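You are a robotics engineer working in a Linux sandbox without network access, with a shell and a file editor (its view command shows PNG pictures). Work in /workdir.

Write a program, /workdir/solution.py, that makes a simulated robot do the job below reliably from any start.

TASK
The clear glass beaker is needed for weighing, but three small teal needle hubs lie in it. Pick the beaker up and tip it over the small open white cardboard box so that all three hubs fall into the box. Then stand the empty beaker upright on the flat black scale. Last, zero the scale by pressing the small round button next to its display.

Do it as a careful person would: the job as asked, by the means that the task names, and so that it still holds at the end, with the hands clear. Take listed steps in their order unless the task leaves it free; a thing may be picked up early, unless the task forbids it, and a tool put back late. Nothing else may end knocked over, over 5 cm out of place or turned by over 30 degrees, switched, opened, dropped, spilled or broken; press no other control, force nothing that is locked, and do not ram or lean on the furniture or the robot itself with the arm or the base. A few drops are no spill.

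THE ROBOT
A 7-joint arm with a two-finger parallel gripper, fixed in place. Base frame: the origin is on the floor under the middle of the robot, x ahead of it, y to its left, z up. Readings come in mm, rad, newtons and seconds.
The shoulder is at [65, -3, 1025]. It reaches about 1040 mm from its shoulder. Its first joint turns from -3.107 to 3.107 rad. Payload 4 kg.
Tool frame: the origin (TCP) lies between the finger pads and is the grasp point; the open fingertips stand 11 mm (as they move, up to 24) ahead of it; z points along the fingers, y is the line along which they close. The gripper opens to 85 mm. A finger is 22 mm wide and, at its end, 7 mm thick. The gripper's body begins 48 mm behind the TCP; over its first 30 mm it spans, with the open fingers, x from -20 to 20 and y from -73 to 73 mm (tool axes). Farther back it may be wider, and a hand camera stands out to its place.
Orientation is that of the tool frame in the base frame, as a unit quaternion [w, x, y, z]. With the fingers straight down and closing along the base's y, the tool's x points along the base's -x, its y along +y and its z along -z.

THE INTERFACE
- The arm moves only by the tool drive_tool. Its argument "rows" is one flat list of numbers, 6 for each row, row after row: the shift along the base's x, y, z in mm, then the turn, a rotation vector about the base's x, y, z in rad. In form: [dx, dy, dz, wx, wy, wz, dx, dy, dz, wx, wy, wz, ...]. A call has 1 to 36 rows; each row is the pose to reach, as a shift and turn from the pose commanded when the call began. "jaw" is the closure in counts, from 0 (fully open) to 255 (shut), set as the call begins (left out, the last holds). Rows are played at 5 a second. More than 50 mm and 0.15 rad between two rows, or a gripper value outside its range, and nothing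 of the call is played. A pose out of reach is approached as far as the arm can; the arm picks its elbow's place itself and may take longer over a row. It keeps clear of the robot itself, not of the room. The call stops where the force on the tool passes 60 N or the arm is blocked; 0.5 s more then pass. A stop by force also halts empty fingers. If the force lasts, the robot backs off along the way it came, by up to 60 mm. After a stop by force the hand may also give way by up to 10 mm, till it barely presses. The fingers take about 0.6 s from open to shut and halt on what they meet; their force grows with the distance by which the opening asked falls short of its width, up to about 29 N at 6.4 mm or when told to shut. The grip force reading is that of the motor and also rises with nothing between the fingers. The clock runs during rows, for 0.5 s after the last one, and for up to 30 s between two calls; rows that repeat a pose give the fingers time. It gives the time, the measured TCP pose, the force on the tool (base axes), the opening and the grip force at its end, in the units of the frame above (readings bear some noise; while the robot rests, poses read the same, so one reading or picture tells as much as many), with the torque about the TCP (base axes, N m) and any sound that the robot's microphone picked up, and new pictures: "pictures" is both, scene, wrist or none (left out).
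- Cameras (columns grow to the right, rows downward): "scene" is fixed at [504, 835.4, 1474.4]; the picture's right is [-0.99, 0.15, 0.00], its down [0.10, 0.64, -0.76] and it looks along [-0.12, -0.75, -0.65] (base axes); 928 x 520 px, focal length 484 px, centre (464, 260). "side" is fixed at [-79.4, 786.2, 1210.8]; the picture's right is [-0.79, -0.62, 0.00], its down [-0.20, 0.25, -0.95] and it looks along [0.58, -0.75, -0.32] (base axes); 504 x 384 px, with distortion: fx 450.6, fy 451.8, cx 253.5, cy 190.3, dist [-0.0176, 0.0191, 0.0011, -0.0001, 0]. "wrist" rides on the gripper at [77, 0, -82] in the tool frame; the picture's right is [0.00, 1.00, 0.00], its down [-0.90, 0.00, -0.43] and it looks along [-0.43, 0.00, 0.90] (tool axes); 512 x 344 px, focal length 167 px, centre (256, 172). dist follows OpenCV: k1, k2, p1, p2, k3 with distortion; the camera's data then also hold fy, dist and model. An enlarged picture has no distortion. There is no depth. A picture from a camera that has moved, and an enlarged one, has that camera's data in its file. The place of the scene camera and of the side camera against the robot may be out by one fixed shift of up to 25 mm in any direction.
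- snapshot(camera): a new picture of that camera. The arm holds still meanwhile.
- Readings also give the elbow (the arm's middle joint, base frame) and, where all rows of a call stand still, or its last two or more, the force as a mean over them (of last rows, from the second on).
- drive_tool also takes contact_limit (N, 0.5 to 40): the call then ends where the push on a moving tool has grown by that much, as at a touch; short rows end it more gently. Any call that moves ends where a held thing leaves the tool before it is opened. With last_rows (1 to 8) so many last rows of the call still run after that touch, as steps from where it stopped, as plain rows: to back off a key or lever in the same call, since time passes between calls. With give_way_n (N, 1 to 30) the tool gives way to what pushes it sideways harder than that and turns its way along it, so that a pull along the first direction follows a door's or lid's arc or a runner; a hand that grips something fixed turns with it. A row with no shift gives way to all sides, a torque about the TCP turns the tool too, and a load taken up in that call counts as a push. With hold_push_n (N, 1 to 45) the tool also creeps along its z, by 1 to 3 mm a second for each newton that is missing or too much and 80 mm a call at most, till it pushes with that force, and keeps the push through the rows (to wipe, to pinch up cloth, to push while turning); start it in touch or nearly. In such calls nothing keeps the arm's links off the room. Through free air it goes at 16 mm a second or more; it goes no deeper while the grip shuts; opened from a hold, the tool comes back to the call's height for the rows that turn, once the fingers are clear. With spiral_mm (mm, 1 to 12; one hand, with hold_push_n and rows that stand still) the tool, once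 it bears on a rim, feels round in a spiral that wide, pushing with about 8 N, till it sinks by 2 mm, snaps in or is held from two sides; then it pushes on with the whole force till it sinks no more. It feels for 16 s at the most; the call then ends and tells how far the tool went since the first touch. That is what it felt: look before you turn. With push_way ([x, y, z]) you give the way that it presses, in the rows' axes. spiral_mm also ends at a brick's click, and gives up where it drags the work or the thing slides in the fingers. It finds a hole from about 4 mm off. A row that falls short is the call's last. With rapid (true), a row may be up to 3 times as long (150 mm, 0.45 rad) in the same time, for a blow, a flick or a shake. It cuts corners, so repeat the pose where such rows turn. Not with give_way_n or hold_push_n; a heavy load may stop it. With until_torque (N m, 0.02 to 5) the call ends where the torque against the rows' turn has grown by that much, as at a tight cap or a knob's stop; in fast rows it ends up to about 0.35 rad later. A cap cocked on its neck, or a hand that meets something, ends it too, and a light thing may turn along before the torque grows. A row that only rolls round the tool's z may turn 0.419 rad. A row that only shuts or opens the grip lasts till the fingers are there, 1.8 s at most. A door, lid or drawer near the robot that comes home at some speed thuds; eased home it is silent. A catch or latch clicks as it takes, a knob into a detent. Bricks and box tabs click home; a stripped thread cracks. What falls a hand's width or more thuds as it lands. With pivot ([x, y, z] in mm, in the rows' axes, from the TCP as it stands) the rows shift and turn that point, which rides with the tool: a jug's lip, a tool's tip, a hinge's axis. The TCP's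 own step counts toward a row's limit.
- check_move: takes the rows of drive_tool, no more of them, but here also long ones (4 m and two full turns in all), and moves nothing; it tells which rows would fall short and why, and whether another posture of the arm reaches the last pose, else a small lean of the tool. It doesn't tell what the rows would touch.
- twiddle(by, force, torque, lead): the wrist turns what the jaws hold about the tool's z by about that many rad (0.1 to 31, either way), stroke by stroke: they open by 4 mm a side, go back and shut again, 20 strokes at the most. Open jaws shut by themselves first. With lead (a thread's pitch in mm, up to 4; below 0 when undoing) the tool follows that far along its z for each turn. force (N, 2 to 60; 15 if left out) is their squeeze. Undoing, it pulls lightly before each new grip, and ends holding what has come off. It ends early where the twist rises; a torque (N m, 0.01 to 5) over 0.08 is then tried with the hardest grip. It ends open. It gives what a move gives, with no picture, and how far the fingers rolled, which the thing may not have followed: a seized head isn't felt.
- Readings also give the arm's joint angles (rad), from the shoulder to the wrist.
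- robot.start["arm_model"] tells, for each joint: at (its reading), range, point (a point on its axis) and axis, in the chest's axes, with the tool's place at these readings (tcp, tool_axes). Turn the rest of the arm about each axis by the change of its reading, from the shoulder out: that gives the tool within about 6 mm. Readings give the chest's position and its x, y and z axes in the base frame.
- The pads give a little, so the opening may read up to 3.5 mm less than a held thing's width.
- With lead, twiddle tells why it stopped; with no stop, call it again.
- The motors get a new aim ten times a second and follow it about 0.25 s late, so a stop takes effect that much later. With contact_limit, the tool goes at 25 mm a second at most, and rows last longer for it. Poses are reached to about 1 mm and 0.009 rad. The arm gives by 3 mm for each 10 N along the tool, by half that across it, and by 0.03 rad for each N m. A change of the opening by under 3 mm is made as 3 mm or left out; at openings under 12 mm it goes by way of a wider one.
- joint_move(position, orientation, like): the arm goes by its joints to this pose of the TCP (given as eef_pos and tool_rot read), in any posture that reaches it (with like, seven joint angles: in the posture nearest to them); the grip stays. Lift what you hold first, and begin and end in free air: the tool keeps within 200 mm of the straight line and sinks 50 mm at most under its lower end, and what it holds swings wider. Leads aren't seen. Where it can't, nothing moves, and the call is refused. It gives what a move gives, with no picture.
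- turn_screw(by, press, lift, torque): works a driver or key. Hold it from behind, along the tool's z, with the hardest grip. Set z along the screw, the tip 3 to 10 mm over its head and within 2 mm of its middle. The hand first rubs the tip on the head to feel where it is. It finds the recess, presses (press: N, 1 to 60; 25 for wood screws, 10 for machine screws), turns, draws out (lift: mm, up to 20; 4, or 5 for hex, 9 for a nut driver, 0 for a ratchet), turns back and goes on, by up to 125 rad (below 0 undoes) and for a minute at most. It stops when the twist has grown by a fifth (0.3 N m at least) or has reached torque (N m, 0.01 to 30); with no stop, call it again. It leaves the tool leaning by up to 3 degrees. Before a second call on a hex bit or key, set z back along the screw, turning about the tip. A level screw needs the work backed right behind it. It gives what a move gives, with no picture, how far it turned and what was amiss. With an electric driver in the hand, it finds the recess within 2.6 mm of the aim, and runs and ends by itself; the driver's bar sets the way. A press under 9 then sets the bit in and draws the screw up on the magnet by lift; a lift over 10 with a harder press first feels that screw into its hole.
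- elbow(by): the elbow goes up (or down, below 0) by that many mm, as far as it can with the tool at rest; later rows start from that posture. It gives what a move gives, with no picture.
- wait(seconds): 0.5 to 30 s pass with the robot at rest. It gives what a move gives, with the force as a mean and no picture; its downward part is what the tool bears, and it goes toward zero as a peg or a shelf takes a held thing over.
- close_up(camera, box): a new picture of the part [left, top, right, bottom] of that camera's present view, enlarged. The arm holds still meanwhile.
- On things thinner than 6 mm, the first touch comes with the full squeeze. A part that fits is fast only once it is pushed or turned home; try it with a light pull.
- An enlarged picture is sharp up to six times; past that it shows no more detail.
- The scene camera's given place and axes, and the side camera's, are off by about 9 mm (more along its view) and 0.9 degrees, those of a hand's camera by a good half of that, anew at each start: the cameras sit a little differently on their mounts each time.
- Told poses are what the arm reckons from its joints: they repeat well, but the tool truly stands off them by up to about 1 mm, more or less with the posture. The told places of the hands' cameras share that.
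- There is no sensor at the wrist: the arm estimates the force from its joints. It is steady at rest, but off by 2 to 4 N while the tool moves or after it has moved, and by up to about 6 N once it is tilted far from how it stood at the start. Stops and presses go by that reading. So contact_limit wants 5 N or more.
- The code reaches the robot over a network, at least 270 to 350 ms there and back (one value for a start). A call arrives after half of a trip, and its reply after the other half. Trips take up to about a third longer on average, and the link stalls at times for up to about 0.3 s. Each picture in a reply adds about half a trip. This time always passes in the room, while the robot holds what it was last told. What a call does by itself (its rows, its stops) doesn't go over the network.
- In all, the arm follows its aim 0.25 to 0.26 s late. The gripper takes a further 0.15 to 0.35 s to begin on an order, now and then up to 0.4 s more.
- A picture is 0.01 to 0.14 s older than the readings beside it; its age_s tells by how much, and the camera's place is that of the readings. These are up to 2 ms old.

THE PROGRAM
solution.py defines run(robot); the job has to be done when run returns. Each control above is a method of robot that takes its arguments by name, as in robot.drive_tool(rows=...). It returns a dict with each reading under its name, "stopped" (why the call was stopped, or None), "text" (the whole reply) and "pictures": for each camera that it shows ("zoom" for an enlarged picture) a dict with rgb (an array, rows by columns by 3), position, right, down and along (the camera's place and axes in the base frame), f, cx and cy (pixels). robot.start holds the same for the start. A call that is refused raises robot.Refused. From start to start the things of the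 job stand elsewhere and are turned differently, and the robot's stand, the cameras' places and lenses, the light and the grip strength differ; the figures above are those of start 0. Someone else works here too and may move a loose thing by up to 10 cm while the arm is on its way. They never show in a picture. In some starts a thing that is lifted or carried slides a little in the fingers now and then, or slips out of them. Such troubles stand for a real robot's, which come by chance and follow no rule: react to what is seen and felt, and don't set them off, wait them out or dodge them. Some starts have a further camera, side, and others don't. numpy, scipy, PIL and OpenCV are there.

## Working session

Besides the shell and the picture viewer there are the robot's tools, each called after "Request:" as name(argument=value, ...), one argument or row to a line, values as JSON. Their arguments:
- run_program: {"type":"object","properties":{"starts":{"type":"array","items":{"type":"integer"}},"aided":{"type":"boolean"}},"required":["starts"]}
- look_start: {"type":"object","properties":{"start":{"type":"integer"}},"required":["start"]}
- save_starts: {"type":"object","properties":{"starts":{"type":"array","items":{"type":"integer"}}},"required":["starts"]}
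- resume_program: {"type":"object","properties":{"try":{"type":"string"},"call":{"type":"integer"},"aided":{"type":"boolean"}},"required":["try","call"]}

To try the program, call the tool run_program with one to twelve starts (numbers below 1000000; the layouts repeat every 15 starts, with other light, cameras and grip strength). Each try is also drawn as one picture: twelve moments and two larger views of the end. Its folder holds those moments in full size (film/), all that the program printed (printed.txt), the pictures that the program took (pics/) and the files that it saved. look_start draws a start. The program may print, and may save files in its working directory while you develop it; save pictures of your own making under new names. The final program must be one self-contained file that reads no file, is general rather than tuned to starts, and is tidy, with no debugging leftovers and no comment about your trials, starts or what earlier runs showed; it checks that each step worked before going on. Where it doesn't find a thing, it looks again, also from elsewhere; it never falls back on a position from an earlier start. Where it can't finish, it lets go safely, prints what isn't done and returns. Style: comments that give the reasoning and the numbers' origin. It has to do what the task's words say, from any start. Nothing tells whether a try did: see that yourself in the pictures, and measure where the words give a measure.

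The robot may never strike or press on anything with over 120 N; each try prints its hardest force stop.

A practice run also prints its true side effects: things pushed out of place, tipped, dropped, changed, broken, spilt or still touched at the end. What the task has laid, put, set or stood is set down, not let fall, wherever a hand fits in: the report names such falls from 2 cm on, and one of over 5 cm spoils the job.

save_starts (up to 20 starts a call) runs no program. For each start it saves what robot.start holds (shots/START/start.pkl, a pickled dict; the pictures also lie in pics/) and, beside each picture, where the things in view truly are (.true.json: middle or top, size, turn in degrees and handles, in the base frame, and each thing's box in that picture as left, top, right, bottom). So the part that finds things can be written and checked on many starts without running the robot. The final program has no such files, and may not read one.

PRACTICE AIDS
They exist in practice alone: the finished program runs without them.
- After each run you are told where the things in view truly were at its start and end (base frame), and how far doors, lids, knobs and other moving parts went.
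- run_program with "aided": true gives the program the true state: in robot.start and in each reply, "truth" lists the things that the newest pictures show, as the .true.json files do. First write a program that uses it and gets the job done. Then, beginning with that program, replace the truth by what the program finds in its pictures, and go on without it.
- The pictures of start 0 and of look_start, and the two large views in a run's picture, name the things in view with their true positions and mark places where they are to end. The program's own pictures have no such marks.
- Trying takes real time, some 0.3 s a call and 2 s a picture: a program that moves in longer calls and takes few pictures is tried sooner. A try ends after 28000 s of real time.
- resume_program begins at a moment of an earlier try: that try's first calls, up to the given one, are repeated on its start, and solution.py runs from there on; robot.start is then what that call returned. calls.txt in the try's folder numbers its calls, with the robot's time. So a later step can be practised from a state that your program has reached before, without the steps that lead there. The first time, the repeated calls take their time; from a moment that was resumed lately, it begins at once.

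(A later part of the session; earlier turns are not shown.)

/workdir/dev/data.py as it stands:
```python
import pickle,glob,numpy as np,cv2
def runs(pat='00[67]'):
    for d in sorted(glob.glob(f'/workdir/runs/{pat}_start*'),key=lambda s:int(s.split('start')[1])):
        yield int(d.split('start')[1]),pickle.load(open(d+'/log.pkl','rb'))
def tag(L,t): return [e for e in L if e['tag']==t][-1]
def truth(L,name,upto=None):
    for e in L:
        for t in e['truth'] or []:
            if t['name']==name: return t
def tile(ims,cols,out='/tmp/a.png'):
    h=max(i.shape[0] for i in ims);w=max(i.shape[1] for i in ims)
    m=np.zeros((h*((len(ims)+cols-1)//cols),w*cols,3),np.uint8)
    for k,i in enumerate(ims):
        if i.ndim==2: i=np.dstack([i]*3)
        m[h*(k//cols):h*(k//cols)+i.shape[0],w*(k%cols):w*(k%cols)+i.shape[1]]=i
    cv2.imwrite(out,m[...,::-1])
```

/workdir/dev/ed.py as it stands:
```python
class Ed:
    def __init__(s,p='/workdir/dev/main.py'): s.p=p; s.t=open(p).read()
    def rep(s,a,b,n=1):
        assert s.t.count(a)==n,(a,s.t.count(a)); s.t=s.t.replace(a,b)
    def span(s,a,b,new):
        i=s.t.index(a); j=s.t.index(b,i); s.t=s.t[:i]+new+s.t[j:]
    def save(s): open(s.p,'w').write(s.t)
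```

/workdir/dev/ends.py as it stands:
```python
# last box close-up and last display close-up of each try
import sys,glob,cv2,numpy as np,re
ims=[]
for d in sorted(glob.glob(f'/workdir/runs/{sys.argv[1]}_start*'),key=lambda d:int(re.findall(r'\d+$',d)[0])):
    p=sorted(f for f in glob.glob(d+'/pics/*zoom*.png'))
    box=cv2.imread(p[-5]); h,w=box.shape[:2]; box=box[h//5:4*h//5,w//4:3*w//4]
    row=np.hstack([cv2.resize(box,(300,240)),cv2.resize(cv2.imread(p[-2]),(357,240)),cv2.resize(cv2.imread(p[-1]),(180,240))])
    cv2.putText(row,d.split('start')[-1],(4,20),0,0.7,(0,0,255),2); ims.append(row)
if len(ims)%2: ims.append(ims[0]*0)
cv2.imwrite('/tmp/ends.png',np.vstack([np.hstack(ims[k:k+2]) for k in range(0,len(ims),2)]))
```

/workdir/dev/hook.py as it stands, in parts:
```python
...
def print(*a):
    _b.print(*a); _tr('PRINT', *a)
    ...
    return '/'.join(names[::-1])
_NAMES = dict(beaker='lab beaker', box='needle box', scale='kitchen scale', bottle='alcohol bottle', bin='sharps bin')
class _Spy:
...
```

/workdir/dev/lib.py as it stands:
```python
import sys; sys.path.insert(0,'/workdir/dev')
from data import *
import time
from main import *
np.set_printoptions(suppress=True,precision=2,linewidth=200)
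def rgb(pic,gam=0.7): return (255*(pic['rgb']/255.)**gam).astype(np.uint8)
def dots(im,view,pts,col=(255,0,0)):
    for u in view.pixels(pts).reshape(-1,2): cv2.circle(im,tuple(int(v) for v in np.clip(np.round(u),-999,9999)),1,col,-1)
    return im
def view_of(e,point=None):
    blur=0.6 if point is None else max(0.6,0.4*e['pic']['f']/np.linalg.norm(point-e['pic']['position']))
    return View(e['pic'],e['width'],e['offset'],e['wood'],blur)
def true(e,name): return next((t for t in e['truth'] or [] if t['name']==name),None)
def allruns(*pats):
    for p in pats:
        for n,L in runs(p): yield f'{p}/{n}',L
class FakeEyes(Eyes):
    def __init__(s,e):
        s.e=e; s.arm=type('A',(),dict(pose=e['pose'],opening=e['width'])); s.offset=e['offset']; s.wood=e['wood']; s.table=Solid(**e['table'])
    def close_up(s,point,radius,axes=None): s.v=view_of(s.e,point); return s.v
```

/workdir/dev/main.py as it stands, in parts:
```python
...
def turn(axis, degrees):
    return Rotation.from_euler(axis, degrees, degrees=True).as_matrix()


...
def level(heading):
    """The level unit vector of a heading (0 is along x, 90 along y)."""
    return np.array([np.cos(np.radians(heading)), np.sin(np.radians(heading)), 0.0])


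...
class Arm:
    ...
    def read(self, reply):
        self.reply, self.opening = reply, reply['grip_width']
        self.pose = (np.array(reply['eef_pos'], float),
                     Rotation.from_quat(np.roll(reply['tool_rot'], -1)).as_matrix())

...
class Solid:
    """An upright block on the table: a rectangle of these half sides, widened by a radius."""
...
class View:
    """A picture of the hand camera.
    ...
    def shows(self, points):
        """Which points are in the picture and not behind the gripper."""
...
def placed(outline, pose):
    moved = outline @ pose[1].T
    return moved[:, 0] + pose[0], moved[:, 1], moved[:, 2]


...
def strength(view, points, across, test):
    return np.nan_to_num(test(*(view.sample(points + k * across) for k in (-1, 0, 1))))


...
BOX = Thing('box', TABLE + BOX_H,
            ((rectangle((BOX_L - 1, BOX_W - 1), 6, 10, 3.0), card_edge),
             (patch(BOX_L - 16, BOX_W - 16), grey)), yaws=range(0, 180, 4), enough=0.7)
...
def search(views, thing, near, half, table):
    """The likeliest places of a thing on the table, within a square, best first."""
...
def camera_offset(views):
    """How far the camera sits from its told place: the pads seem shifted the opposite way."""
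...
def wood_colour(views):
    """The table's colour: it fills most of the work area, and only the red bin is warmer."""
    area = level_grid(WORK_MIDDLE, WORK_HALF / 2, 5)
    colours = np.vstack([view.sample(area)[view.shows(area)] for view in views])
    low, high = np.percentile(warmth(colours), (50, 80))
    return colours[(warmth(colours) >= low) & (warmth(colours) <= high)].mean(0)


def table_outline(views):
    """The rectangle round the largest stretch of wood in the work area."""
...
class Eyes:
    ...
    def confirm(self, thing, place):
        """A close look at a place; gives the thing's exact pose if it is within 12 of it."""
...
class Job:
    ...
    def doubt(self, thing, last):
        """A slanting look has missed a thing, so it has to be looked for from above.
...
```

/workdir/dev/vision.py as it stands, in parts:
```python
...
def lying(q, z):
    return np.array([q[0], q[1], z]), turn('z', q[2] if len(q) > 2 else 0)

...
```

View /tmp/a.png

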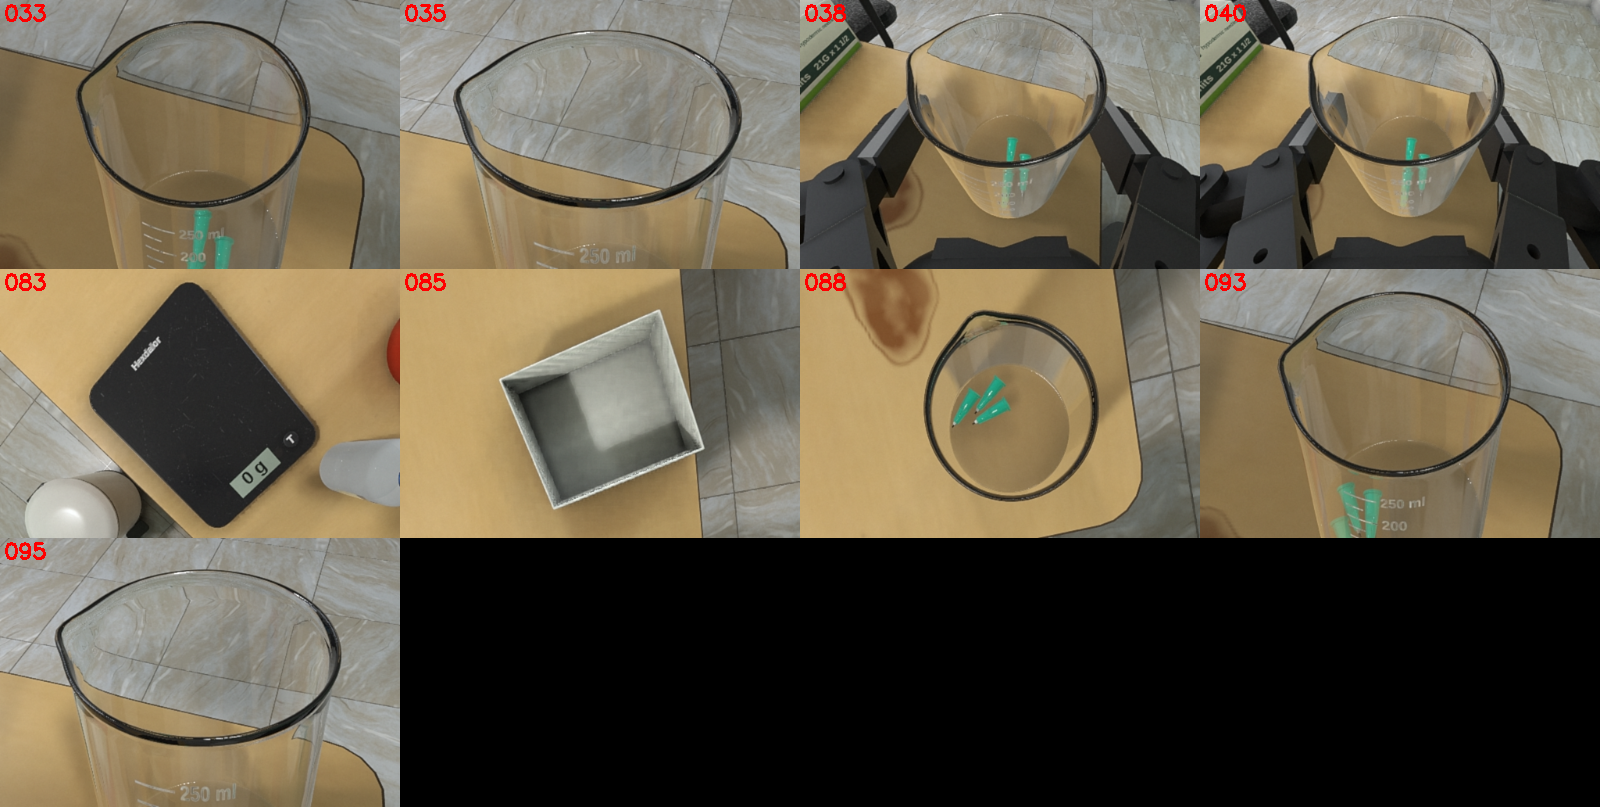

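```bash
cd /workdir; python3 - <<'E'
import glob,cv2,numpy as np
p=sorted(glob.glob('/workdir/runs/014_start105/pics/*zoom*.png'))
sel=[f for f in p if 43<=int(f.split('/')[-1][:3])<=55]+[f for f in p if 102<=int(f.split('/')[-1][:3])<=119]
ims=[]
for f in sel:
    im=cv2.resize(cv2.imread(f),(400,269)); cv2.putText(im,f.split('/')[-1][:3],(4,20),0,0.7,(0,0,255),2); ims.append(im)
while len(ims)%4: ims.append(ims[0]*0)
cv2.imwrite('/tmp/a.png',np.vstack([np.hstack(ims[k:k+4]) for k in range(0,len(ims),4)]))
E
cat runs/014_start105/pics/049_zoom.json; cat runs/014_start105/pics/108_zoom.json
```

```text
{"position": [603.9, -36.8, 1005.0], "right": [-0.2883, -0.5703, 0.7692], "down": [-0.9402, 0.0164, -0.3401], "along": [0.1814, -0.8213, -0.5409], "f": 260.0, "cx": 399.6, "cy": 75.5, "age_s": 0.107}{"position": [604.7, -37.1, 1005.3], "right": [-0.2881, -0.5713, 0.7686], "down": [-0.9409, 0.0193, -0.3383], "along": [0.1784, -0.8206, -0.543], "f": 260.0, "cx": 399.6, "cy": 75.5, "age_s": 0.108}
```

View /tmp/a.png

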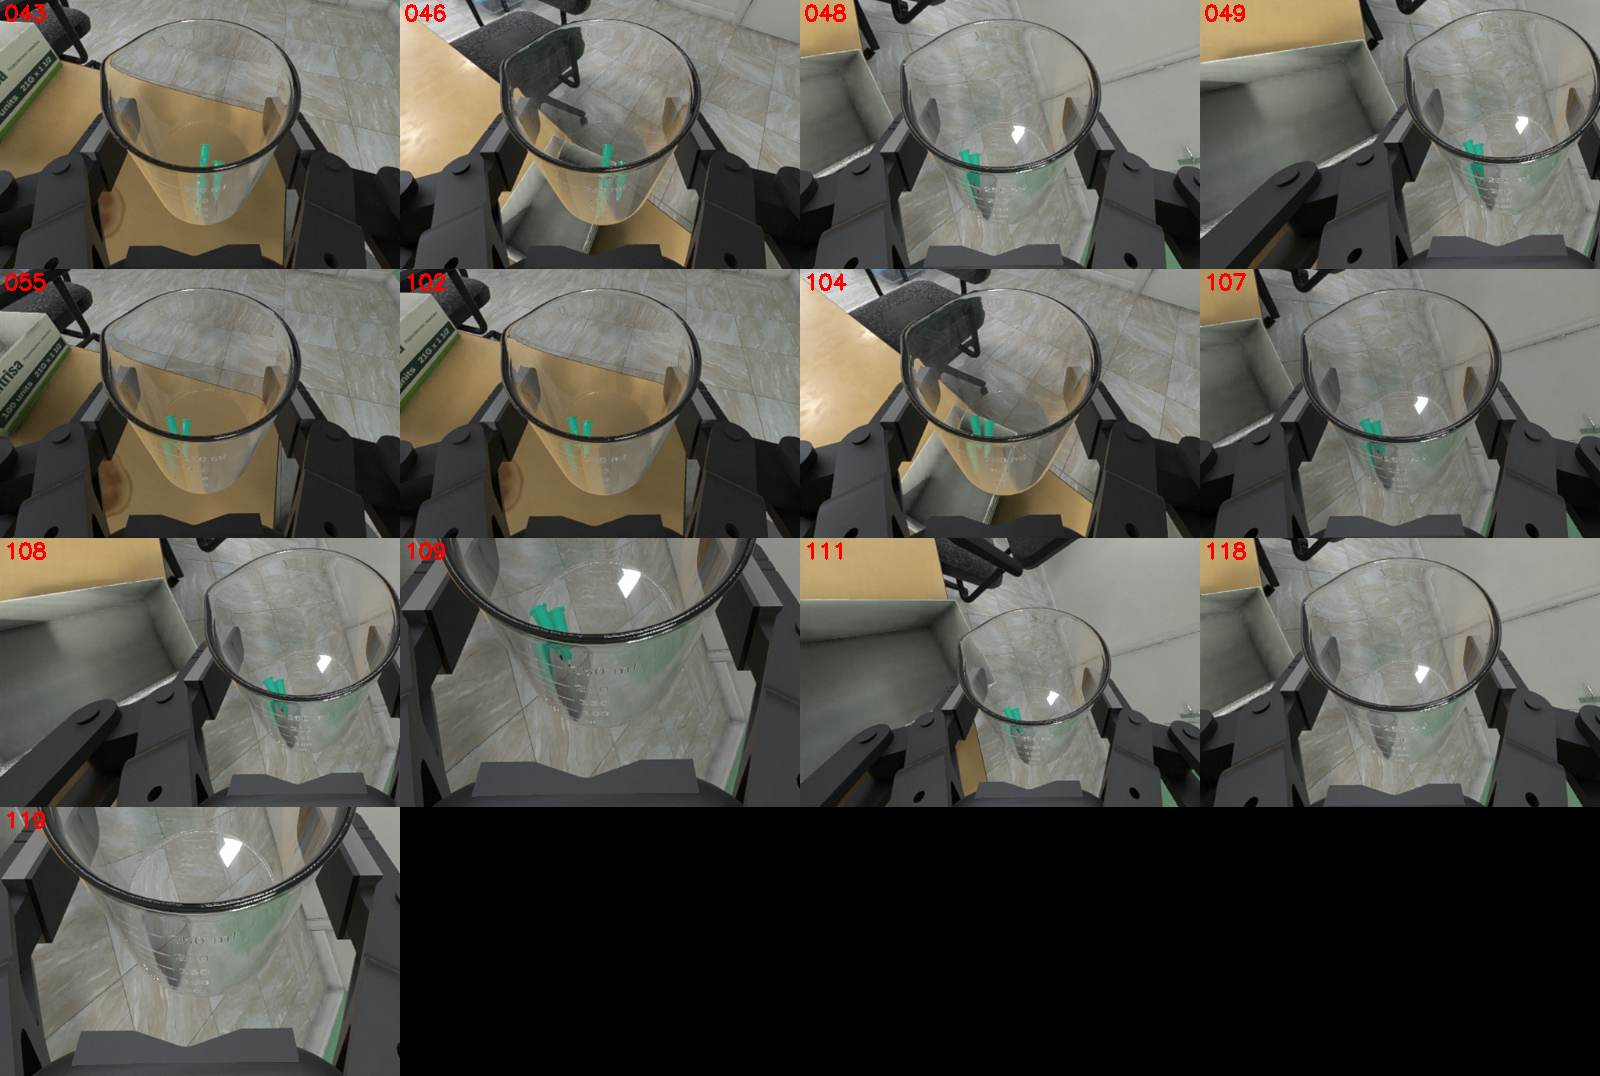

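```bash
cd /workdir; cat > /tmp/t5.py <<'E'
exec(open('dev/lib.py').read())
import json
from PIL import Image
def load(d,k):
    j=json.load(open(f'{d}/pics/{k:03d}_zoom.json')); j={a:np.array(b) if isinstance(b,list) else b for a,b in j.items()}; j['rgb']=np.array(Image.open(f'{d}/pics/{k:03d}_zoom.png').convert('RGB')); return j
d='runs/014_start105'
off=camera_offset([View(load(d,k),85.2,np.zeros(3),np.zeros(3)) for k in (5,8,13)])
wood=wood_colour([View(load(d,k),85.2,off,np.zeros(3)) for k in (4,7,12)])
tab=table_outline([View(load(d,k),85.2,off,wood) for k in (4,7,12)])
place=np.array([636,-83,808.])
for k,w in ((24,85.2),(49,69),(108,69),(111,69)):
    p=load(d,k); v=View(p,w,off,wood,max(0.6,0.4*p['f']/np.linalg.norm(place-p['position'])))
    r=search([v],BOX,place,12,tab); print(k,off,[(s.place,s.yaw,round(float(s.score),2)) for s in r][:1])
    for part in BOX.parts:
        pts,_,ac=placed(part[0],(r[0].place,turn('z',r[0].yaw))); sh=v.shows(pts); print('   shown',sh.mean(),'pass',np.clip(strength(v,pts,ac,part[1]),0,1)[sh].mean())
# what a box that is off by so much scores from the aiming pose
for n,L in allruns('010','013'):
    for e in L:
        if e['tag'].endswith('tip_over_box/confirm') or e['tag'].endswith('box_stays/find/confirm'):
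            t=[true(x,'needle box') for x in L if true(x,'needle box')][0]; c=np.append(t['centre'][:2],808); v=view_of(e,c)
            f=lambda q: max([float(s.score) for s in search([v],replace(BOX,enough=0.01),q,12,Solid(**e['table']))]+[0])
            print(n,round(f(c),2),[round(max(f(c+r*level(a)) for a in range(0,360,45)),2) for r in (30,45,70)]); break
E
python3 /tmp/t5.py
```

```text
24 [-8.61  3.78  8.7 ] [(array([636., -80., 808.]), 104, 1.0)]
   shown 1.0 pass 1.0
   shown 1.0 pass 1.0
49 [-8.61  3.78  8.7 ] [(array([636., -77., 808.]), 104, 0.63)]
   shown 0.475 pass 0.9140601
   shown 0.76 pass 1.0
108 [-8.61  3.78  8.7 ] [(array([636., -77., 808.]), 104, 0.64)]
   shown 0.475 pass 0.9306821
   shown 0.76 pass 1.0
111 [-8.61  3.78  8.7 ] [(array([627., -89., 808.]), 12, 0.69)]
   shown 0.7 pass 0.6856809
   shown 0.64 pass 1.0
010/4 0.89 [0.68, 0.56, 0.4]
010/9 0.93 [0.72, 0.48, 0.31]
010/21 0.93 [0.69, 0.47, 0.39]
010/22 0.94 [0.62, 0.45, 0.28]
010/23 0.96 [0.68, 0.6, 0.56]
010/25 0.92 [0.68, 0.51, 0.49]
013/5 0.9 [0.81, 0.54, 0.33]
013/6 0.93 [0.74, 0.56, 0.34]
013/10 0.94 [0.66, 0.53, 0.39]
```

```bash
cd /workdir; cat > /tmp/e.py <<'E'
import sys; sys.path.insert(0,'dev')
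from ed import Ed
e=Ed()
e.rep('''# It is aimed at 55, where nothing can fall out yet and the camera, from 70 higher, sees the whole
# box beside the beaker.
''','''# It is aimed at 55, where nothing can fall out yet and the camera, from 70 higher, sees the box
# beside the beaker.
''')
e.rep('''        self.box = self.eyes.confirm(BOX, self.box.place) or self.doubt(BOX, self.box)
''','''        # A finger and the picture's edge may hide half of the box, which costs a quarter of its score.
        seen = self.eyes.confirm(replace(BOX, enough=0.6), self.box.place)
        self.box = seen or self.doubt(BOX, self.box)
'''.replace("A finger and the picture's edge may hide half of the box, which costs a quarter of its score.","A finger and the picture's edge may hide half of the box, at a quarter of its score."))
e.rep('''        # A hub covers about 70 square mm; three cover over 100 even if they lie across each other.
        self.hubs_in_box = inside >= 100 and outside <= 40
''','''        # A hub covers 30 square mm on end and 70 lying. None is left in the beaker, so it remains
        # to see that there is room for three in what shows inside, and that none lies outside.
        self.hubs_in_box = inside >= 90 and outside < 30
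'''.replace("to see that there is room for three in what shows inside, and that none lies outside.","to see that the teal inside is enough for three, and that none lies outside."))
e.save()
E
python3 /tmp/e.py; awk 'length>100{print FNR": "$0}' dev/main.py; cp dev/main.py solution.py; python3 -c "import solution"
```

```text
(no output)
```

Request:
run_program(
  starts=[203,204,205,206,207,208,209,210],
)

```text
start 203: the program ran to its end; ended at 175 s after 73 calls; force stops 0; side effects: none; picture: runs/015_start203/film.png
truly, at the start (base frame, mm): lab beaker middle [541.0, 70.0, 797.0], turned -127.0 degrees; needle box middle [572.0, -84.0, 779.0], turned -160.0 degrees; kitchen scale pan top [415.0, 428.0, 768.0], turned 0.0 degrees; kitchen scale tare button middle [470.0, 324.0, 769.0], slid to -0.0 (shut 0.0, open 2.0); alcohol bottle cap middle [500.0, 250.0, 893.0], turned 10.0 degrees; sharps bin flap middle [636.0, 328.0, 898.0], turned to 150.0 degrees (shut 0.0, open 150.0); alcohol bottle middle [500.0, 250.0, 824.0], turned 10.0 degrees; sharps bin middle [650.0, 290.0, 817.0], turned 20.0 degrees; kitchen scale middle [415.0, 410.0, 759.0], turned 0.0 degrees
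truly, at the end (base frame, mm): lab beaker middle [419.0, 430.0, 815.0], turned -85.0 degrees; needle box middle [572.0, -84.0, 779.0], turned -160.0 degrees; kitchen scale pan top [415.0, 428.0, 768.0], turned 0.0 degrees; kitchen scale tare button middle [470.0, 324.0, 769.0], slid to -0.0 (shut 0.0, open 2.0); alcohol bottle cap middle [500.0, 250.0, 893.0], turned 10.0 degrees; alcohol bottle middle [500.0, 250.0, 824.0], turned 10.0 degrees; kitchen scale middle [415.0, 410.0, 759.0], turned 0.0 degrees; sharps bin flap middle [636.0, 328.0, 898.0], turned to 150.0 degrees (shut 0.0, open 150.0); sharps bin middle [650.0, 290.0, 817.0], turned 20.0 degrees
truly, parts that move: kitchen scale tare button slides from 0 (shut) to 2 (open) mm: -0 at the start, -0 to 1.3 on the way, -0 at the end; sharps bin flap turns from 0 (shut) to 150 (open) degrees: 150 at the start, 150 to 150 on the way, 150 at the end
Done: empty the beaker
Done: get all three hubs into the box
Done: stand the beaker on the scale
Done: zero the scale

start 204: the program ran to its end; ended at 172 s after 73 calls; force stops 0; side effects: none; picture: runs/015_start204/film.png
truly, at the start (base frame, mm): lab beaker middle [505.0, -80.0, 797.0], turned 79.0 degrees; needle box middle [639.0, -42.0, 779.0], turned -100.0 degrees; kitchen scale pan top [415.0, 428.0, 768.0], turned 0.0 degrees; kitchen scale tare button middle [470.0, 324.0, 769.0], slid to -0.0 (shut 0.0, open 2.0); alcohol bottle cap middle [500.0, 250.0, 893.0], turned 10.0 degrees; alcohol bottle middle [500.0, 250.0, 824.0], turned 10.0 degrees; sharps bin flap middle [636.0, 328.0, 898.0], turned to 150.0 degrees (shut 0.0, open 150.0); sharps bin middle [650.0, 290.0, 817.0], turned 20.0 degrees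; kitchen scale middle [415.0, 410.0, 759.0], turned 0.0 degrees
truly, at the end (base frame, mm): lab beaker middle [419.0, 424.0, 815.0], turned 150.0 degrees; needle box middle [639.0, -42.0, 779.0], turned -100.0 degrees; kitchen scale pan top [415.0, 428.0, 768.0], turned 0.0 degrees; kitchen scale tare button middle [470.0, 324.0, 769.0], slid to -0.0 (shut 0.0, open 2.0); alcohol bottle cap middle [500.0, 250.0, 893.0], turned 10.0 degrees; alcohol bottle middle [500.0, 250.0, 824.0], turned 10.0 degrees; kitchen scale middle [415.0, 410.0, 759.0], turned 0.0 degrees; sharps bin flap middle [636.0, 328.0, 898.0], turned to 150.0 degrees (shut 0.0, open 150.0); sharps bin middle [650.0, 290.0, 817.0], turned 20.0 degrees
truly, parts that move: kitchen scale tare button slides from 0 (shut) to 2 (open) mm: -0 at the start, -0 to 1.4 on the way, -0 at the end; sharps bin flap turns from 0 (shut) to 150 (open) degrees: 150 at the start, 150 to 150 on the way, 150 at the end
Done: empty the beaker
Done: get all three hubs into the box
Done: stand the beaker on the scale
Done: zero the scale

start 205: the program ran to its end; ended at 174 s after 73 calls; force stops 0; side effects: none; picture: runs/015_start205/film.png
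truly, at the start (base frame, mm): lab beaker middle [431.0, 10.0, 797.0], turned -152.0 degrees; needle box middle [708.0, -10.0, 779.0], turned -84.0 degrees; kitchen scale pan top [465.0, 478.0, 768.0], turned 0.0 degrees; kitchen scale tare button middle [520.0, 374.0, 769.0], slid to -0.0 (shut 0.0, open 2.0)
truly, at the end (base frame, mm): lab beaker middle [470.0, 480.0, 815.0], turned -80.0 degrees; needle box middle [708.0, -10.0, 779.0], turned -84.0 degrees; kitchen scale pan top [465.0, 478.0, 768.0], turned 0.0 degrees; kitchen scale tare button middle [520.0, 374.0, 769.0], slid to -0.0 (shut 0.0, open 2.0); alcohol bottle cap middle [550.0, 300.0, 893.0], turned 10.0 degrees; alcohol bottle middle [550.0, 300.0, 824.0], turned 10.0 degrees; kitchen scale middle [465.0, 460.0, 759.0], turned 0.0 degrees; sharps bin flap middle [686.0, 378.0, 898.0], turned to 150.0 degrees (shut 0.0, open 150.0); sharps bin middle [700.0, 340.0, 817.0], turned 20.0 degrees
truly, parts that move: kitchen scale tare button slides from 0 (shut) to 2 (open) mm: -0 at the start, -0 to 1.2 on the way, -0 at the end; sharps bin flap turns from 0 (shut) to 150 (open) degrees: 150 at the start, 150 to 150 on the way, 150 at the end
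Done: empty the beaker
Done: get all three hubs into the box
Done: stand the beaker on the scale
Done: zero the scale

start 206: the program ran to its end; ended at 171 s after 73 calls; force stops 0; side effects: none; picture: runs/015_start206/film.png
truly, at the start (base frame, mm): lab beaker middle [606.0, -16.0, 797.0], turned 57.0 degrees; needle box middle [629.0, -143.0, 779.0], turned -108.0 degrees; kitchen scale pan top [465.0, 378.0, 768.0], turned 0.0 degrees; kitchen scale tare button middle [520.0, 274.0, 769.0], slid to -0.0 (shut 0.0, open 2.0); alcohol bottle cap middle [550.0, 200.0, 893.0], turned 10.0 degrees; alcohol bottle middle [550.0, 200.0, 824.0], turned 10.0 degrees
truly, at the end (base frame, mm): lab beaker middle [465.0, 376.0, 815.0], turned 102.0 degrees; needle box middle [629.0, -143.0, 779.0], turned -109.0 degrees; kitchen scale pan top [465.0, 378.0, 768.0], turned 0.0 degrees; kitchen scale tare button middle [520.0, 274.0, 769.0], slid to -0.0 (shut 0.0, open 2.0); alcohol bottle cap middle [550.0, 200.0, 893.0], turned 10.0 degrees; alcohol bottle middle [550.0, 200.0, 824.0], turned 10.0 degrees; kitchen scale middle [465.0, 360.0, 759.0], turned 0.0 degrees; sharps bin flap middle [686.0, 278.0, 898.0], turned to 150.0 degrees (shut 0.0, open 150.0); sharps bin middle [700.0, 240.0, 817.0], turned 20.0 degrees
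truly, parts that move: kitchen scale tare button slides from 0 (shut) to 2 (open) mm: -0 at the start, -0 to 1 on the way, -0 at the end; sharps bin flap turns from 0 (shut) to 150 (open) degrees: 150 at the start, 150 to 150 on the way, 150 at the end
Done: empty the beaker
Done: get all three hubs into the box
Done: stand the beaker on the scale
Done: zero the scale

start 207: the program ran to its end; ended at 175 s after 73 calls; force stops 0; side effects: none; picture: runs/015_start207/film.png
truly, at the start (base frame, mm): lab beaker middle [473.0, -168.0, 797.0], turned -97.0 degrees; needle box middle [629.0, -138.0, 779.0], turned -171.0 degrees; kitchen scale pan top [465.0, 378.0, 768.0], turned 0.0 degrees; kitchen scale tare button middle [520.0, 274.0, 769.0], slid to -0.0 (shut 0.0, open 2.0); alcohol bottle cap middle [550.0, 200.0, 893.0], turned 10.0 degrees; alcohol bottle middle [550.0, 200.0, 824.0], turned 10.0 degrees; sharps bin flap middle [686.0, 278.0, 898.0], turned to 150.0 degrees (shut 0.0, open 150.0)
truly, at the end (base frame, mm): lab beaker middle [465.0, 379.0, 815.0], turned -8.0 degrees; needle box middle [629.0, -138.0, 779.0], turned -171.0 degrees; kitchen scale pan top [465.0, 378.0, 768.0], turned 0.0 degrees; kitchen scale tare button middle [520.0, 274.0, 769.0], slid to -0.0 (shut 0.0, open 2.0); alcohol bottle cap middle [550.0, 200.0, 893.0], turned 10.0 degrees; alcohol bottle middle [550.0, 200.0, 824.0], turned 10.0 degrees; kitchen scale middle [465.0, 360.0, 759.0], turned 0.0 degrees; sharps bin flap middle [686.0, 278.0, 898.0], turned to 150.0 degrees (shut 0.0, open 150.0); sharps bin middle [700.0, 240.0, 817.0], turned 20.0 degrees
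truly, parts that move: kitchen scale tare button slides from 0 (shut) to 2 (open) mm: -0 at the start, -0 to 1.4 on the way, -0 at the end; sharps bin flap turns from 0 (shut) to 150 (open) degrees: 150 at the start, 150 to 150 on the way, 150 at the end
Done: empty the beaker
Done: get all three hubs into the box
Done: stand the beaker on the scale
Done: zero the scale

start 208: the program ran to its end; ended at 176 s after 73 calls; force stops 0; side effects: none; picture: runs/015_start208/film.png
truly, at the start (base frame, mm): lab beaker middle [483.0, -138.0, 797.0], turned 170.0 degrees; needle box middle [688.0, -156.0, 779.0], turned 92.0 degrees; kitchen scale pan top [465.0, 378.0, 768.0], turned 0.0 degrees; kitchen scale tare button middle [520.0, 274.0, 769.0], slid to -0.0 (shut 0.0, open 2.0); alcohol bottle cap middle [550.0, 200.0, 893.0], turned 10.0 degrees; alcohol bottle middle [550.0, 200.0, 824.0], turned 10.0 degrees; sharps bin flap middle [686.0, 278.0, 898.0], turned to 150.0 degrees (shut 0.0, open 150.0); kitchen scale middle [465.0, 360.0, 759.0], turned 0.0 degrees
truly, at the end (base frame, mm): lab beaker middle [466.0, 379.0, 815.0], turned -127.0 degrees; needle box middle [688.0, -156.0, 779.0], turned 92.0 degrees; kitchen scale pan top [465.0, 378.0, 768.0], turned 0.0 degrees; kitchen scale tare button middle [520.0, 274.0, 769.0], slid to -0.0 (shut 0.0, open 2.0); alcohol bottle cap middle [550.0, 200.0, 893.0], turned 10.0 degrees; alcohol bottle middle [550.0, 200.0, 824.0], turned 10.0 degrees; kitchen scale middle [465.0, 360.0, 759.0], turned 0.0 degrees; sharps bin flap middle [686.0, 278.0, 898.0], turned to 150.0 degrees (shut 0.0, open 150.0); sharps bin middle [700.0, 240.0, 817.0], turned 20.0 degrees
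truly, parts that move: kitchen scale tare button slides from 0 (shut) to 2 (open) mm: -0 at the start, -0 to 1 on the way, -0 at the end; sharps bin flap turns from 0 (shut) to 150 (open) degrees: 150 at the start, 150 to 150 on the way, 150 at the end
Done: empty the beaker
Done: get all three hubs into the box
Done: stand the beaker on the scale
Done: zero the scale

start 209: the program ran to its end; ended at 176 s after 73 calls; force stops 0; side effects: none; picture: runs/015_start209/film.png
truly, at the start (base frame, mm): lab beaker middle [683.0, 78.0, 797.0], turned 122.0 degrees; needle box middle [543.0, -43.0, 779.0], turned -102.0 degrees; kitchen scale pan top [465.0, 428.0, 768.0], turned 0.0 degrees; kitchen scale tare button middle [520.0, 324.0, 769.0], slid to -0.0 (shut 0.0, open 2.0); alcohol bottle cap middle [550.0, 250.0, 893.0], turned 10.0 degrees; alcohol bottle middle [550.0, 250.0, 824.0], turned 10.0 degrees
truly, at the end (base frame, mm): lab beaker middle [470.0, 429.0, 815.0], turned 152.0 degrees; needle box middle [543.0, -43.0, 779.0], turned -102.0 degrees; kitchen scale pan top [465.0, 428.0, 768.0], turned 0.0 degrees; kitchen scale tare button middle [520.0, 324.0, 769.0], slid to -0.0 (shut 0.0, open 2.0); alcohol bottle cap middle [550.0, 250.0, 893.0], turned 10.0 degrees; alcohol bottle middle [550.0, 250.0, 824.0], turned 10.0 degrees; kitchen scale middle [465.0, 410.0, 759.0], turned 0.0 degrees; sharps bin flap middle [686.0, 328.0, 898.0], turned to 150.0 degrees (shut 0.0, open 150.0); sharps bin middle [700.0, 290.0, 817.0], turned 20.0 degrees
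truly, parts that move: kitchen scale tare button slides from 0 (shut) to 2 (open) mm: -0 at the start, -0 to 1 on the way, -0 at the end; sharps bin flap turns from 0 (shut) to 150 (open) degrees: 150 at the start, 150 to 150 on the way, 150 at the end
Done: empty the beaker
Done: get all three hubs into the box
Done: stand the beaker on the scale
Done: zero the scale

start 210: the program ran to its end; ended at 275 s after 110 calls; force stops 0; side effects: none; picture: runs/015_start210/film.png
truly, at the start (base frame, mm): lab beaker middle [414.0, -79.0, 797.0], turned -170.0 degrees; needle box middle [636.0, -83.0, 779.0], turned -76.0 degrees; kitchen scale pan top [465.0, 428.0, 768.0], turned 0.0 degrees; kitchen scale tare button middle [520.0, 324.0, 769.0], slid to -0.0 (shut 0.0, open 2.0); alcohol bottle cap middle [550.0, 250.0, 893.0], turned 10.0 degrees; alcohol bottle middle [550.0, 250.0, 824.0], turned 10.0 degrees; sharps bin flap middle [686.0, 328.0, 898.0], turned to 150.0 degrees (shut 0.0, open 150.0); sharps bin middle [700.0, 290.0, 817.0], turned 20.0 degrees
truly, at the end (base frame, mm): lab beaker middle [467.0, 431.0, 815.0], turned -91.0 degrees; needle box middle [636.0, -83.0, 779.0], turned -76.0 degrees; kitchen scale pan top [465.0, 428.0, 768.0], turned 0.0 degrees; kitchen scale tare button middle [520.0, 324.0, 769.0], slid to -0.0 (shut 0.0, open 2.0); alcohol bottle cap middle [550.0, 250.0, 893.0], turned 10.0 degrees; alcohol bottle middle [550.0, 250.0, 824.0], turned 10.0 degrees; kitchen scale middle [465.0, 410.0, 759.0], turned 0.0 degrees; sharps bin flap middle [686.0, 328.0, 898.0], turned to 150.0 degrees (shut 0.0, open 150.0); sharps bin middle [700.0, 290.0, 817.0], turned 20.0 degrees
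truly, parts that move: kitchen scale tare button slides from 0 (shut) to 2 (open) mm: -0 at the start, -0 to 0.6 on the way, -0 at the end; sharps bin flap turns from 0 (shut) to 150 (open) degrees: 150 at the start, 150 to 150 on the way, 150 at the end
Setback: the beaker has slid too far in the fingers.
Done: empty the beaker
Done: get all three hubs into the box
Done: stand the beaker on the scale
Done: zero the scale
```

```bash
cd /workdir; cmp dev/main.py solution.py && echo same; python3 dev/ends.py 015
```

```text
same
```

View /tmp/ends.png

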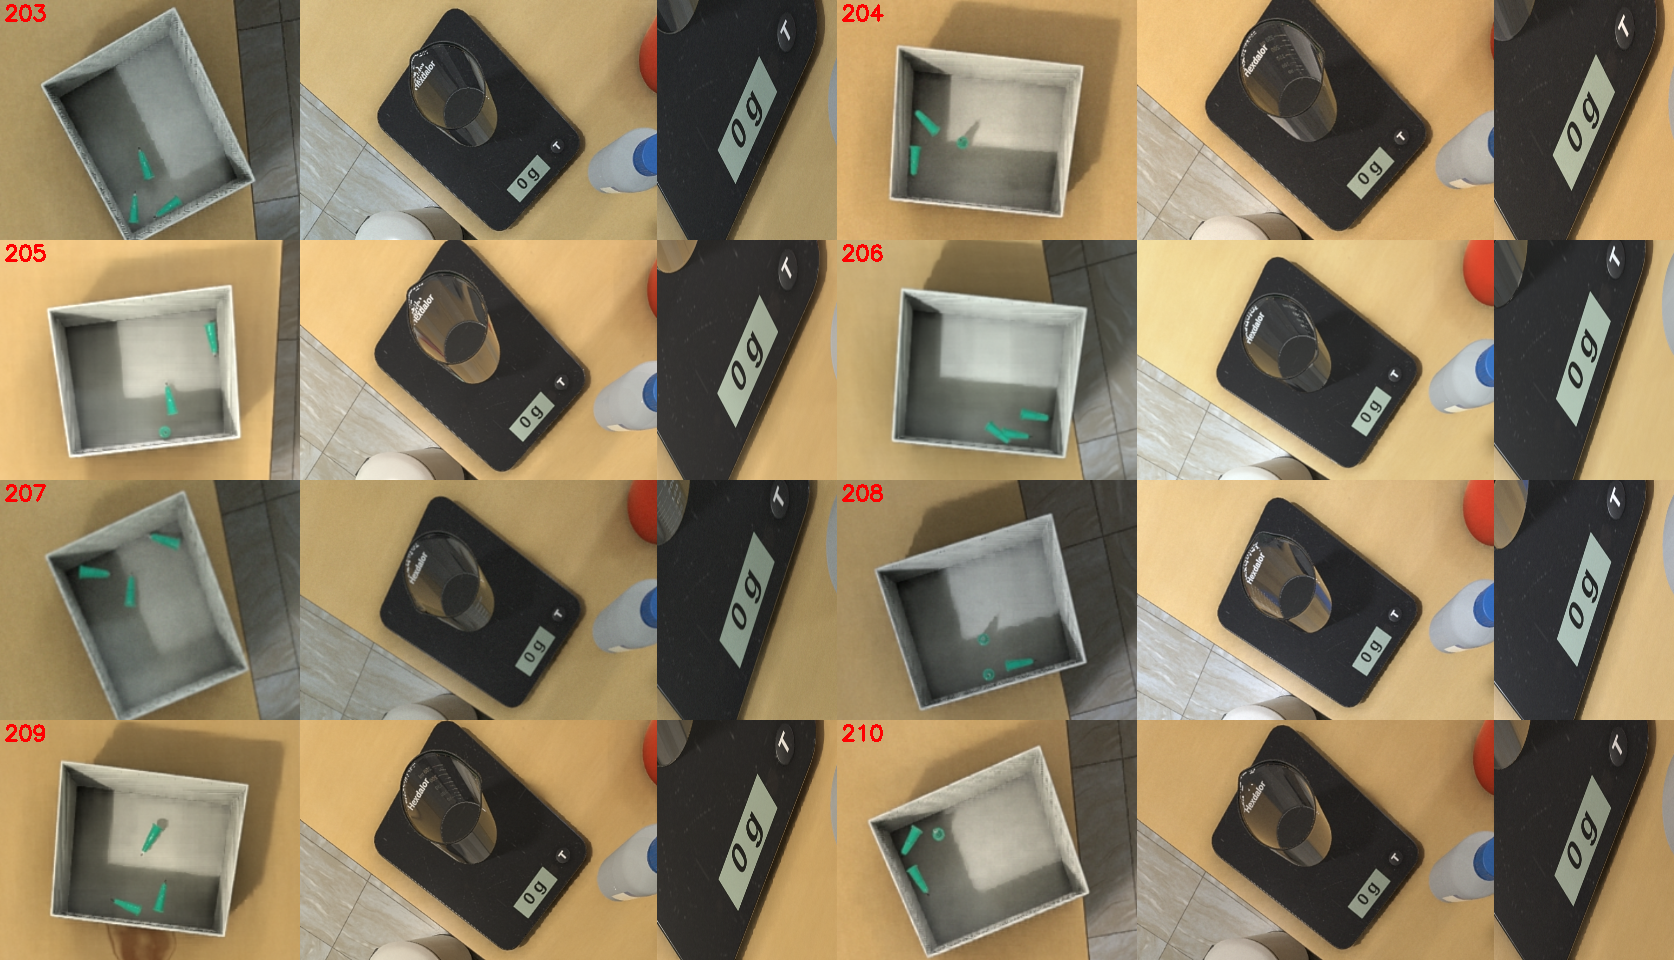

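Request:
run_program(
  starts=[211,212,213,214,215,216,217],
)

```text
start 211: the program ran to its end; ended at 178 s after 73 calls; force stops 0; side effects: none; picture: runs/016_start211/film.png
truly, at the start (base frame, mm): lab beaker middle [412.0, 48.0, 797.0], turned -7.0 degrees; needle box middle [622.0, -101.0, 779.0], turned 100.0 degrees; kitchen scale pan top [465.0, 428.0, 768.0], turned 0.0 degrees; kitchen scale tare button middle [520.0, 324.0, 769.0], slid to -0.0 (shut 0.0, open 2.0)
truly, at the end (base frame, mm): lab beaker middle [467.0, 424.0, 815.0], turned 61.0 degrees; needle box middle [622.0, -101.0, 779.0], turned 100.0 degrees; kitchen scale pan top [465.0, 428.0, 768.0], turned 0.0 degrees; kitchen scale tare button middle [520.0, 324.0, 769.0], slid to -0.0 (shut 0.0, open 2.0); alcohol bottle cap middle [550.0, 250.0, 893.0], turned 10.0 degrees; alcohol bottle middle [550.0, 250.0, 824.0], turned 10.0 degrees; kitchen scale middle [465.0, 410.0, 759.0], turned 0.0 degrees; sharps bin flap middle [686.0, 328.0, 898.0], turned to 150.0 degrees (shut 0.0, open 150.0); sharps bin middle [700.0, 290.0, 817.0], turned 20.0 degrees
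truly, parts that move: kitchen scale tare button slides from 0 (shut) to 2 (open) mm: -0 at the start, -0 to 1.4 on the way, -0 at the end; sharps bin flap turns from 0 (shut) to 150 (open) degrees: 150 at the start, 150 to 150 on the way, 150 at the end
Done: empty the beaker
Done: get all three hubs into the box
Done: stand the beaker on the scale
Done: zero the scale

start 212: the program ran to its end; ended at 181 s after 73 calls; force stops 0; side effects: none; picture: runs/016_start212/film.png
truly, at the start (base frame, mm): lab beaker middle [534.0, -81.0, 797.0], turned -120.0 degrees; needle box middle [789.0, -5.0, 779.0], turned -85.0 degrees; kitchen scale pan top [515.0, 428.0, 768.0], turned 0.0 degrees; kitchen scale tare button middle [570.0, 324.0, 769.0], slid to -0.0 (shut 0.0, open 2.0)
truly, at the end (base frame, mm): lab beaker middle [518.0, 431.0, 815.0], turned -48.0 degrees; needle box middle [789.0, -5.0, 779.0], turned -85.0 degrees; kitchen scale pan top [515.0, 428.0, 768.0], turned 0.0 degrees; kitchen scale tare button middle [570.0, 324.0, 769.0], slid to -0.0 (shut 0.0, open 2.0); alcohol bottle cap middle [600.0, 250.0, 893.0], turned 10.0 degrees; alcohol bottle middle [600.0, 250.0, 824.0], turned 10.0 degrees; kitchen scale middle [515.0, 410.0, 759.0], turned 0.0 degrees; sharps bin flap middle [736.0, 328.0, 898.0], turned to 150.0 degrees (shut 0.0, open 150.0); sharps bin middle [750.0, 290.0, 817.0], turned 20.0 degrees
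truly, parts that move: kitchen scale tare button slides from 0 (shut) to 2 (open) mm: -0 at the start, -0 to 1.2 on the way, -0 at the end; sharps bin flap turns from 0 (shut) to 150 (open) degrees: 150 at the start, 150 to 150 on the way, 150 at the end
Done: empty the beaker
Done: get all three hubs into the box
Done: stand the beaker on the scale
Done: zero the scale

start 213: the program ran to its end; ended at 175 s after 73 calls; force stops 0; side effects: none; picture: runs/016_start213/film.png
truly, at the start (base frame, mm): lab beaker middle [577.0, -69.0, 797.0], turned -69.0 degrees; needle box middle [547.0, 64.0, 779.0], turned -120.0 degrees; kitchen scale pan top [465.0, 428.0, 768.0], turned 0.0 degrees; kitchen scale tare button middle [520.0, 324.0, 769.0], slid to -0.0 (shut 0.0, open 2.0); alcohol bottle cap middle [550.0, 250.0, 893.0], turned 10.0 degrees; alcohol bottle middle [550.0, 250.0, 824.0], turned 10.0 degrees; sharps bin flap middle [686.0, 328.0, 898.0], turned to 150.0 degrees (shut 0.0, open 150.0)
truly, at the end (base frame, mm): lab beaker middle [467.0, 429.0, 815.0], turned -99.0 degrees; needle box middle [547.0, 64.0, 779.0], turned -120.0 degrees; kitchen scale pan top [465.0, 428.0, 768.0], turned 0.0 degrees; kitchen scale tare button middle [520.0, 324.0, 769.0], slid to -0.0 (shut 0.0, open 2.0); alcohol bottle cap middle [550.0, 250.0, 893.0], turned 10.0 degrees; alcohol bottle middle [550.0, 250.0, 824.0], turned 10.0 degrees; kitchen scale middle [465.0, 410.0, 759.0], turned 0.0 degrees; sharps bin flap middle [686.0, 328.0, 898.0], turned to 150.0 degrees (shut 0.0, open 150.0); sharps bin middle [700.0, 290.0, 817.0], turned 20.0 degrees
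truly, parts that move: kitchen scale tare button slides from 0 (shut) to 2 (open) mm: -0 at the start, -0 to 1.3 on the way, -0 at the end; sharps bin flap turns from 0 (shut) to 150 (open) degrees: 150 at the start, 150 to 150 on the way, 150 at the end
Done: empty the beaker
Done: get all three hubs into the box
Done: stand the beaker on the scale
Done: zero the scale

start 214: the program ran to its end; ended at 297 s after 116 calls; force stops 0; side effects: none; picture: runs/016_start214/film.png
truly, at the start (base frame, mm): lab beaker middle [413.0, 3.0, 797.0], turned 76.0 degrees; needle box middle [733.0, -52.0, 779.0], turned -86.0 degrees; kitchen scale pan top [415.0, 428.0, 768.0], turned 0.0 degrees; kitchen scale tare button middle [470.0, 324.0, 769.0], slid to -0.0 (shut 0.0, open 2.0)
truly, at the end (base frame, mm): lab beaker middle [417.0, 427.0, 815.0], turned 150.0 degrees; needle box middle [733.0, -52.0, 779.0], turned -86.0 degrees; kitchen scale pan top [415.0, 428.0, 768.0], turned 0.0 degrees; kitchen scale tare button middle [470.0, 324.0, 769.0], slid to -0.0 (shut 0.0, open 2.0); alcohol bottle cap middle [500.0, 250.0, 893.0], turned 10.0 degrees; alcohol bottle middle [500.0, 250.0, 824.0], turned 10.0 degrees; kitchen scale middle [415.0, 410.0, 759.0], turned 0.0 degrees; sharps bin flap middle [636.0, 328.0, 898.0], turned to 150.0 degrees (shut 0.0, open 150.0); sharps bin middle [650.0, 290.0, 817.0], turned 20.0 degrees
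truly, parts that move: kitchen scale tare button slides from 0 (shut) to 2 (open) mm: -0 at the start, -0 to 0.8 on the way, -0 at the end; sharps bin flap turns from 0 (shut) to 150 (open) degrees: 150 at the start, 150 to 150 on the way, 150 at the end
Setback: the beaker has slid too far in the fingers.
Done: empty the beaker
Done: get all three hubs into the box
Done: stand the beaker on the scale
Done: zero the scale

start 215: the program ran to its end; ended at 174 s after 73 calls; force stops 0; side effects: none; picture: runs/016_start215/film.png
truly, at the start (base frame, mm): lab beaker middle [600.0, 65.0, 797.0], turned 86.0 degrees; needle box middle [723.0, 42.0, 779.0], turned 41.0 degrees; kitchen scale pan top [515.0, 428.0, 768.0], turned 0.0 degrees; kitchen scale tare button middle [570.0, 324.0, 769.0], slid to -0.0 (shut 0.0, open 2.0); alcohol bottle cap middle [600.0, 250.0, 893.0], turned 10.0 degrees; alcohol bottle middle [600.0, 250.0, 824.0], turned 10.0 degrees
truly, at the end (base frame, mm): lab beaker middle [518.0, 428.0, 815.0], turned 133.0 degrees; needle box middle [723.0, 42.0, 779.0], turned 41.0 degrees; kitchen scale pan top [515.0, 428.0, 768.0], turned 0.0 degrees; kitchen scale tare button middle [570.0, 324.0, 769.0], slid to -0.0 (shut 0.0, open 2.0); alcohol bottle cap middle [600.0, 250.0, 893.0], turned 10.0 degrees; alcohol bottle middle [600.0, 250.0, 824.0], turned 10.0 degrees; kitchen scale middle [515.0, 410.0, 759.0], turned 0.0 degrees; sharps bin flap middle [736.0, 328.0, 898.0], turned to 150.0 degrees (shut 0.0, open 150.0); sharps bin middle [750.0, 290.0, 817.0], turned 20.0 degrees
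truly, parts that move: kitchen scale tare button slides from 0 (shut) to 2 (open) mm: -0 at the start, -0 to 1.1 on the way, -0 at the end; sharps bin flap turns from 0 (shut) to 150 (open) degrees: 150 at the start, 150 to 150 on the way, 150 at the end
Done: empty the beaker
Done: get all three hubs into the box
Done: stand the beaker on the scale
Done: zero the scale

start 216: the program ran to its end; ended at 283 s after 110 calls; force stops 0; side effects: none; picture: runs/016_start216/film.png
truly, at the start (base frame, mm): lab beaker middle [498.0, -2.0, 797.0], turned 29.0 degrees; needle box middle [831.0, -11.0, 779.0], turned 151.0 degrees; kitchen scale pan top [465.0, 478.0, 768.0], turned 0.0 degrees; kitchen scale tare button middle [520.0, 374.0, 769.0], slid to -0.0 (shut 0.0, open 2.0); alcohol bottle cap middle [550.0, 300.0, 893.0], turned 10.0 degrees; alcohol bottle middle [550.0, 300.0, 824.0], turned 10.0 degrees
truly, at the end (base frame, mm): lab beaker middle [467.0, 477.0, 815.0], turned 98.0 degrees; needle box middle [831.0, -11.0, 779.0], turned 151.0 degrees; kitchen scale pan top [465.0, 478.0, 768.0], turned 0.0 degrees; kitchen scale tare button middle [520.0, 374.0, 769.0], slid to -0.0 (shut 0.0, open 2.0); alcohol bottle cap middle [550.0, 300.0, 893.0], turned 10.0 degrees; alcohol bottle middle [550.0, 300.0, 824.0], turned 10.0 degrees; kitchen scale middle [465.0, 460.0, 759.0], turned 0.0 degrees; sharps bin flap middle [686.0, 378.0, 898.0], turned to 150.0 degrees (shut 0.0, open 150.0); sharps bin middle [700.0, 340.0, 817.0], turned 20.0 degrees
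truly, parts that move: kitchen scale tare button slides from 0 (shut) to 2 (open) mm: -0 at the start, -0 to 0.9 on the way, -0 at the end; sharps bin flap turns from 0 (shut) to 150 (open) degrees: 150 at the start, 150 to 150 on the way, 150 at the end
Setback: the beaker has slid too far in the fingers.
Done: empty the beaker
Done: get all three hubs into the box
Done: stand the beaker on the scale
Done: zero the scale

start 217: the program ran to its end; ended at 176 s after 73 calls; force stops 0; side effects: none; picture: runs/016_start217/film.png
truly, at the start (base frame, mm): lab beaker middle [485.0, -144.0, 797.0], turned 151.0 degrees; needle box middle [665.0, -63.0, 779.0], turned 163.0 degrees; kitchen scale pan top [465.0, 378.0, 768.0], turned 0.0 degrees; kitchen scale tare button middle [520.0, 274.0, 769.0], slid to -0.0 (shut 0.0, open 2.0)
truly, at the end (base frame, mm): lab beaker middle [467.0, 379.0, 815.0], turned -133.0 degrees; needle box middle [665.0, -63.0, 779.0], turned 163.0 degrees; kitchen scale pan top [465.0, 378.0, 768.0], turned 0.0 degrees; kitchen scale tare button middle [520.0, 274.0, 769.0], slid to -0.0 (shut 0.0, open 2.0); alcohol bottle cap middle [550.0, 200.0, 893.0], turned 10.0 degrees; alcohol bottle middle [550.0, 200.0, 824.0], turned 10.0 degrees; kitchen scale middle [465.0, 360.0, 759.0], turned 0.0 degrees; sharps bin flap middle [686.0, 278.0, 898.0], turned to 150.0 degrees (shut 0.0, open 150.0); sharps bin middle [700.0, 240.0, 817.0], turned 20.0 degrees
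truly, parts that move: kitchen scale tare button slides from 0 (shut) to 2 (open) mm: -0 at the start, -0 to 1.1 on the way, -0 at the end; sharps bin flap turns from 0 (shut) to 150 (open) degrees: 150 at the start, 150 to 150 on the way, 150 at the end
Done: empty the beaker
Done: get all three hubs into the box
Done: stand the beaker on the scale
Done: zero the scale
```

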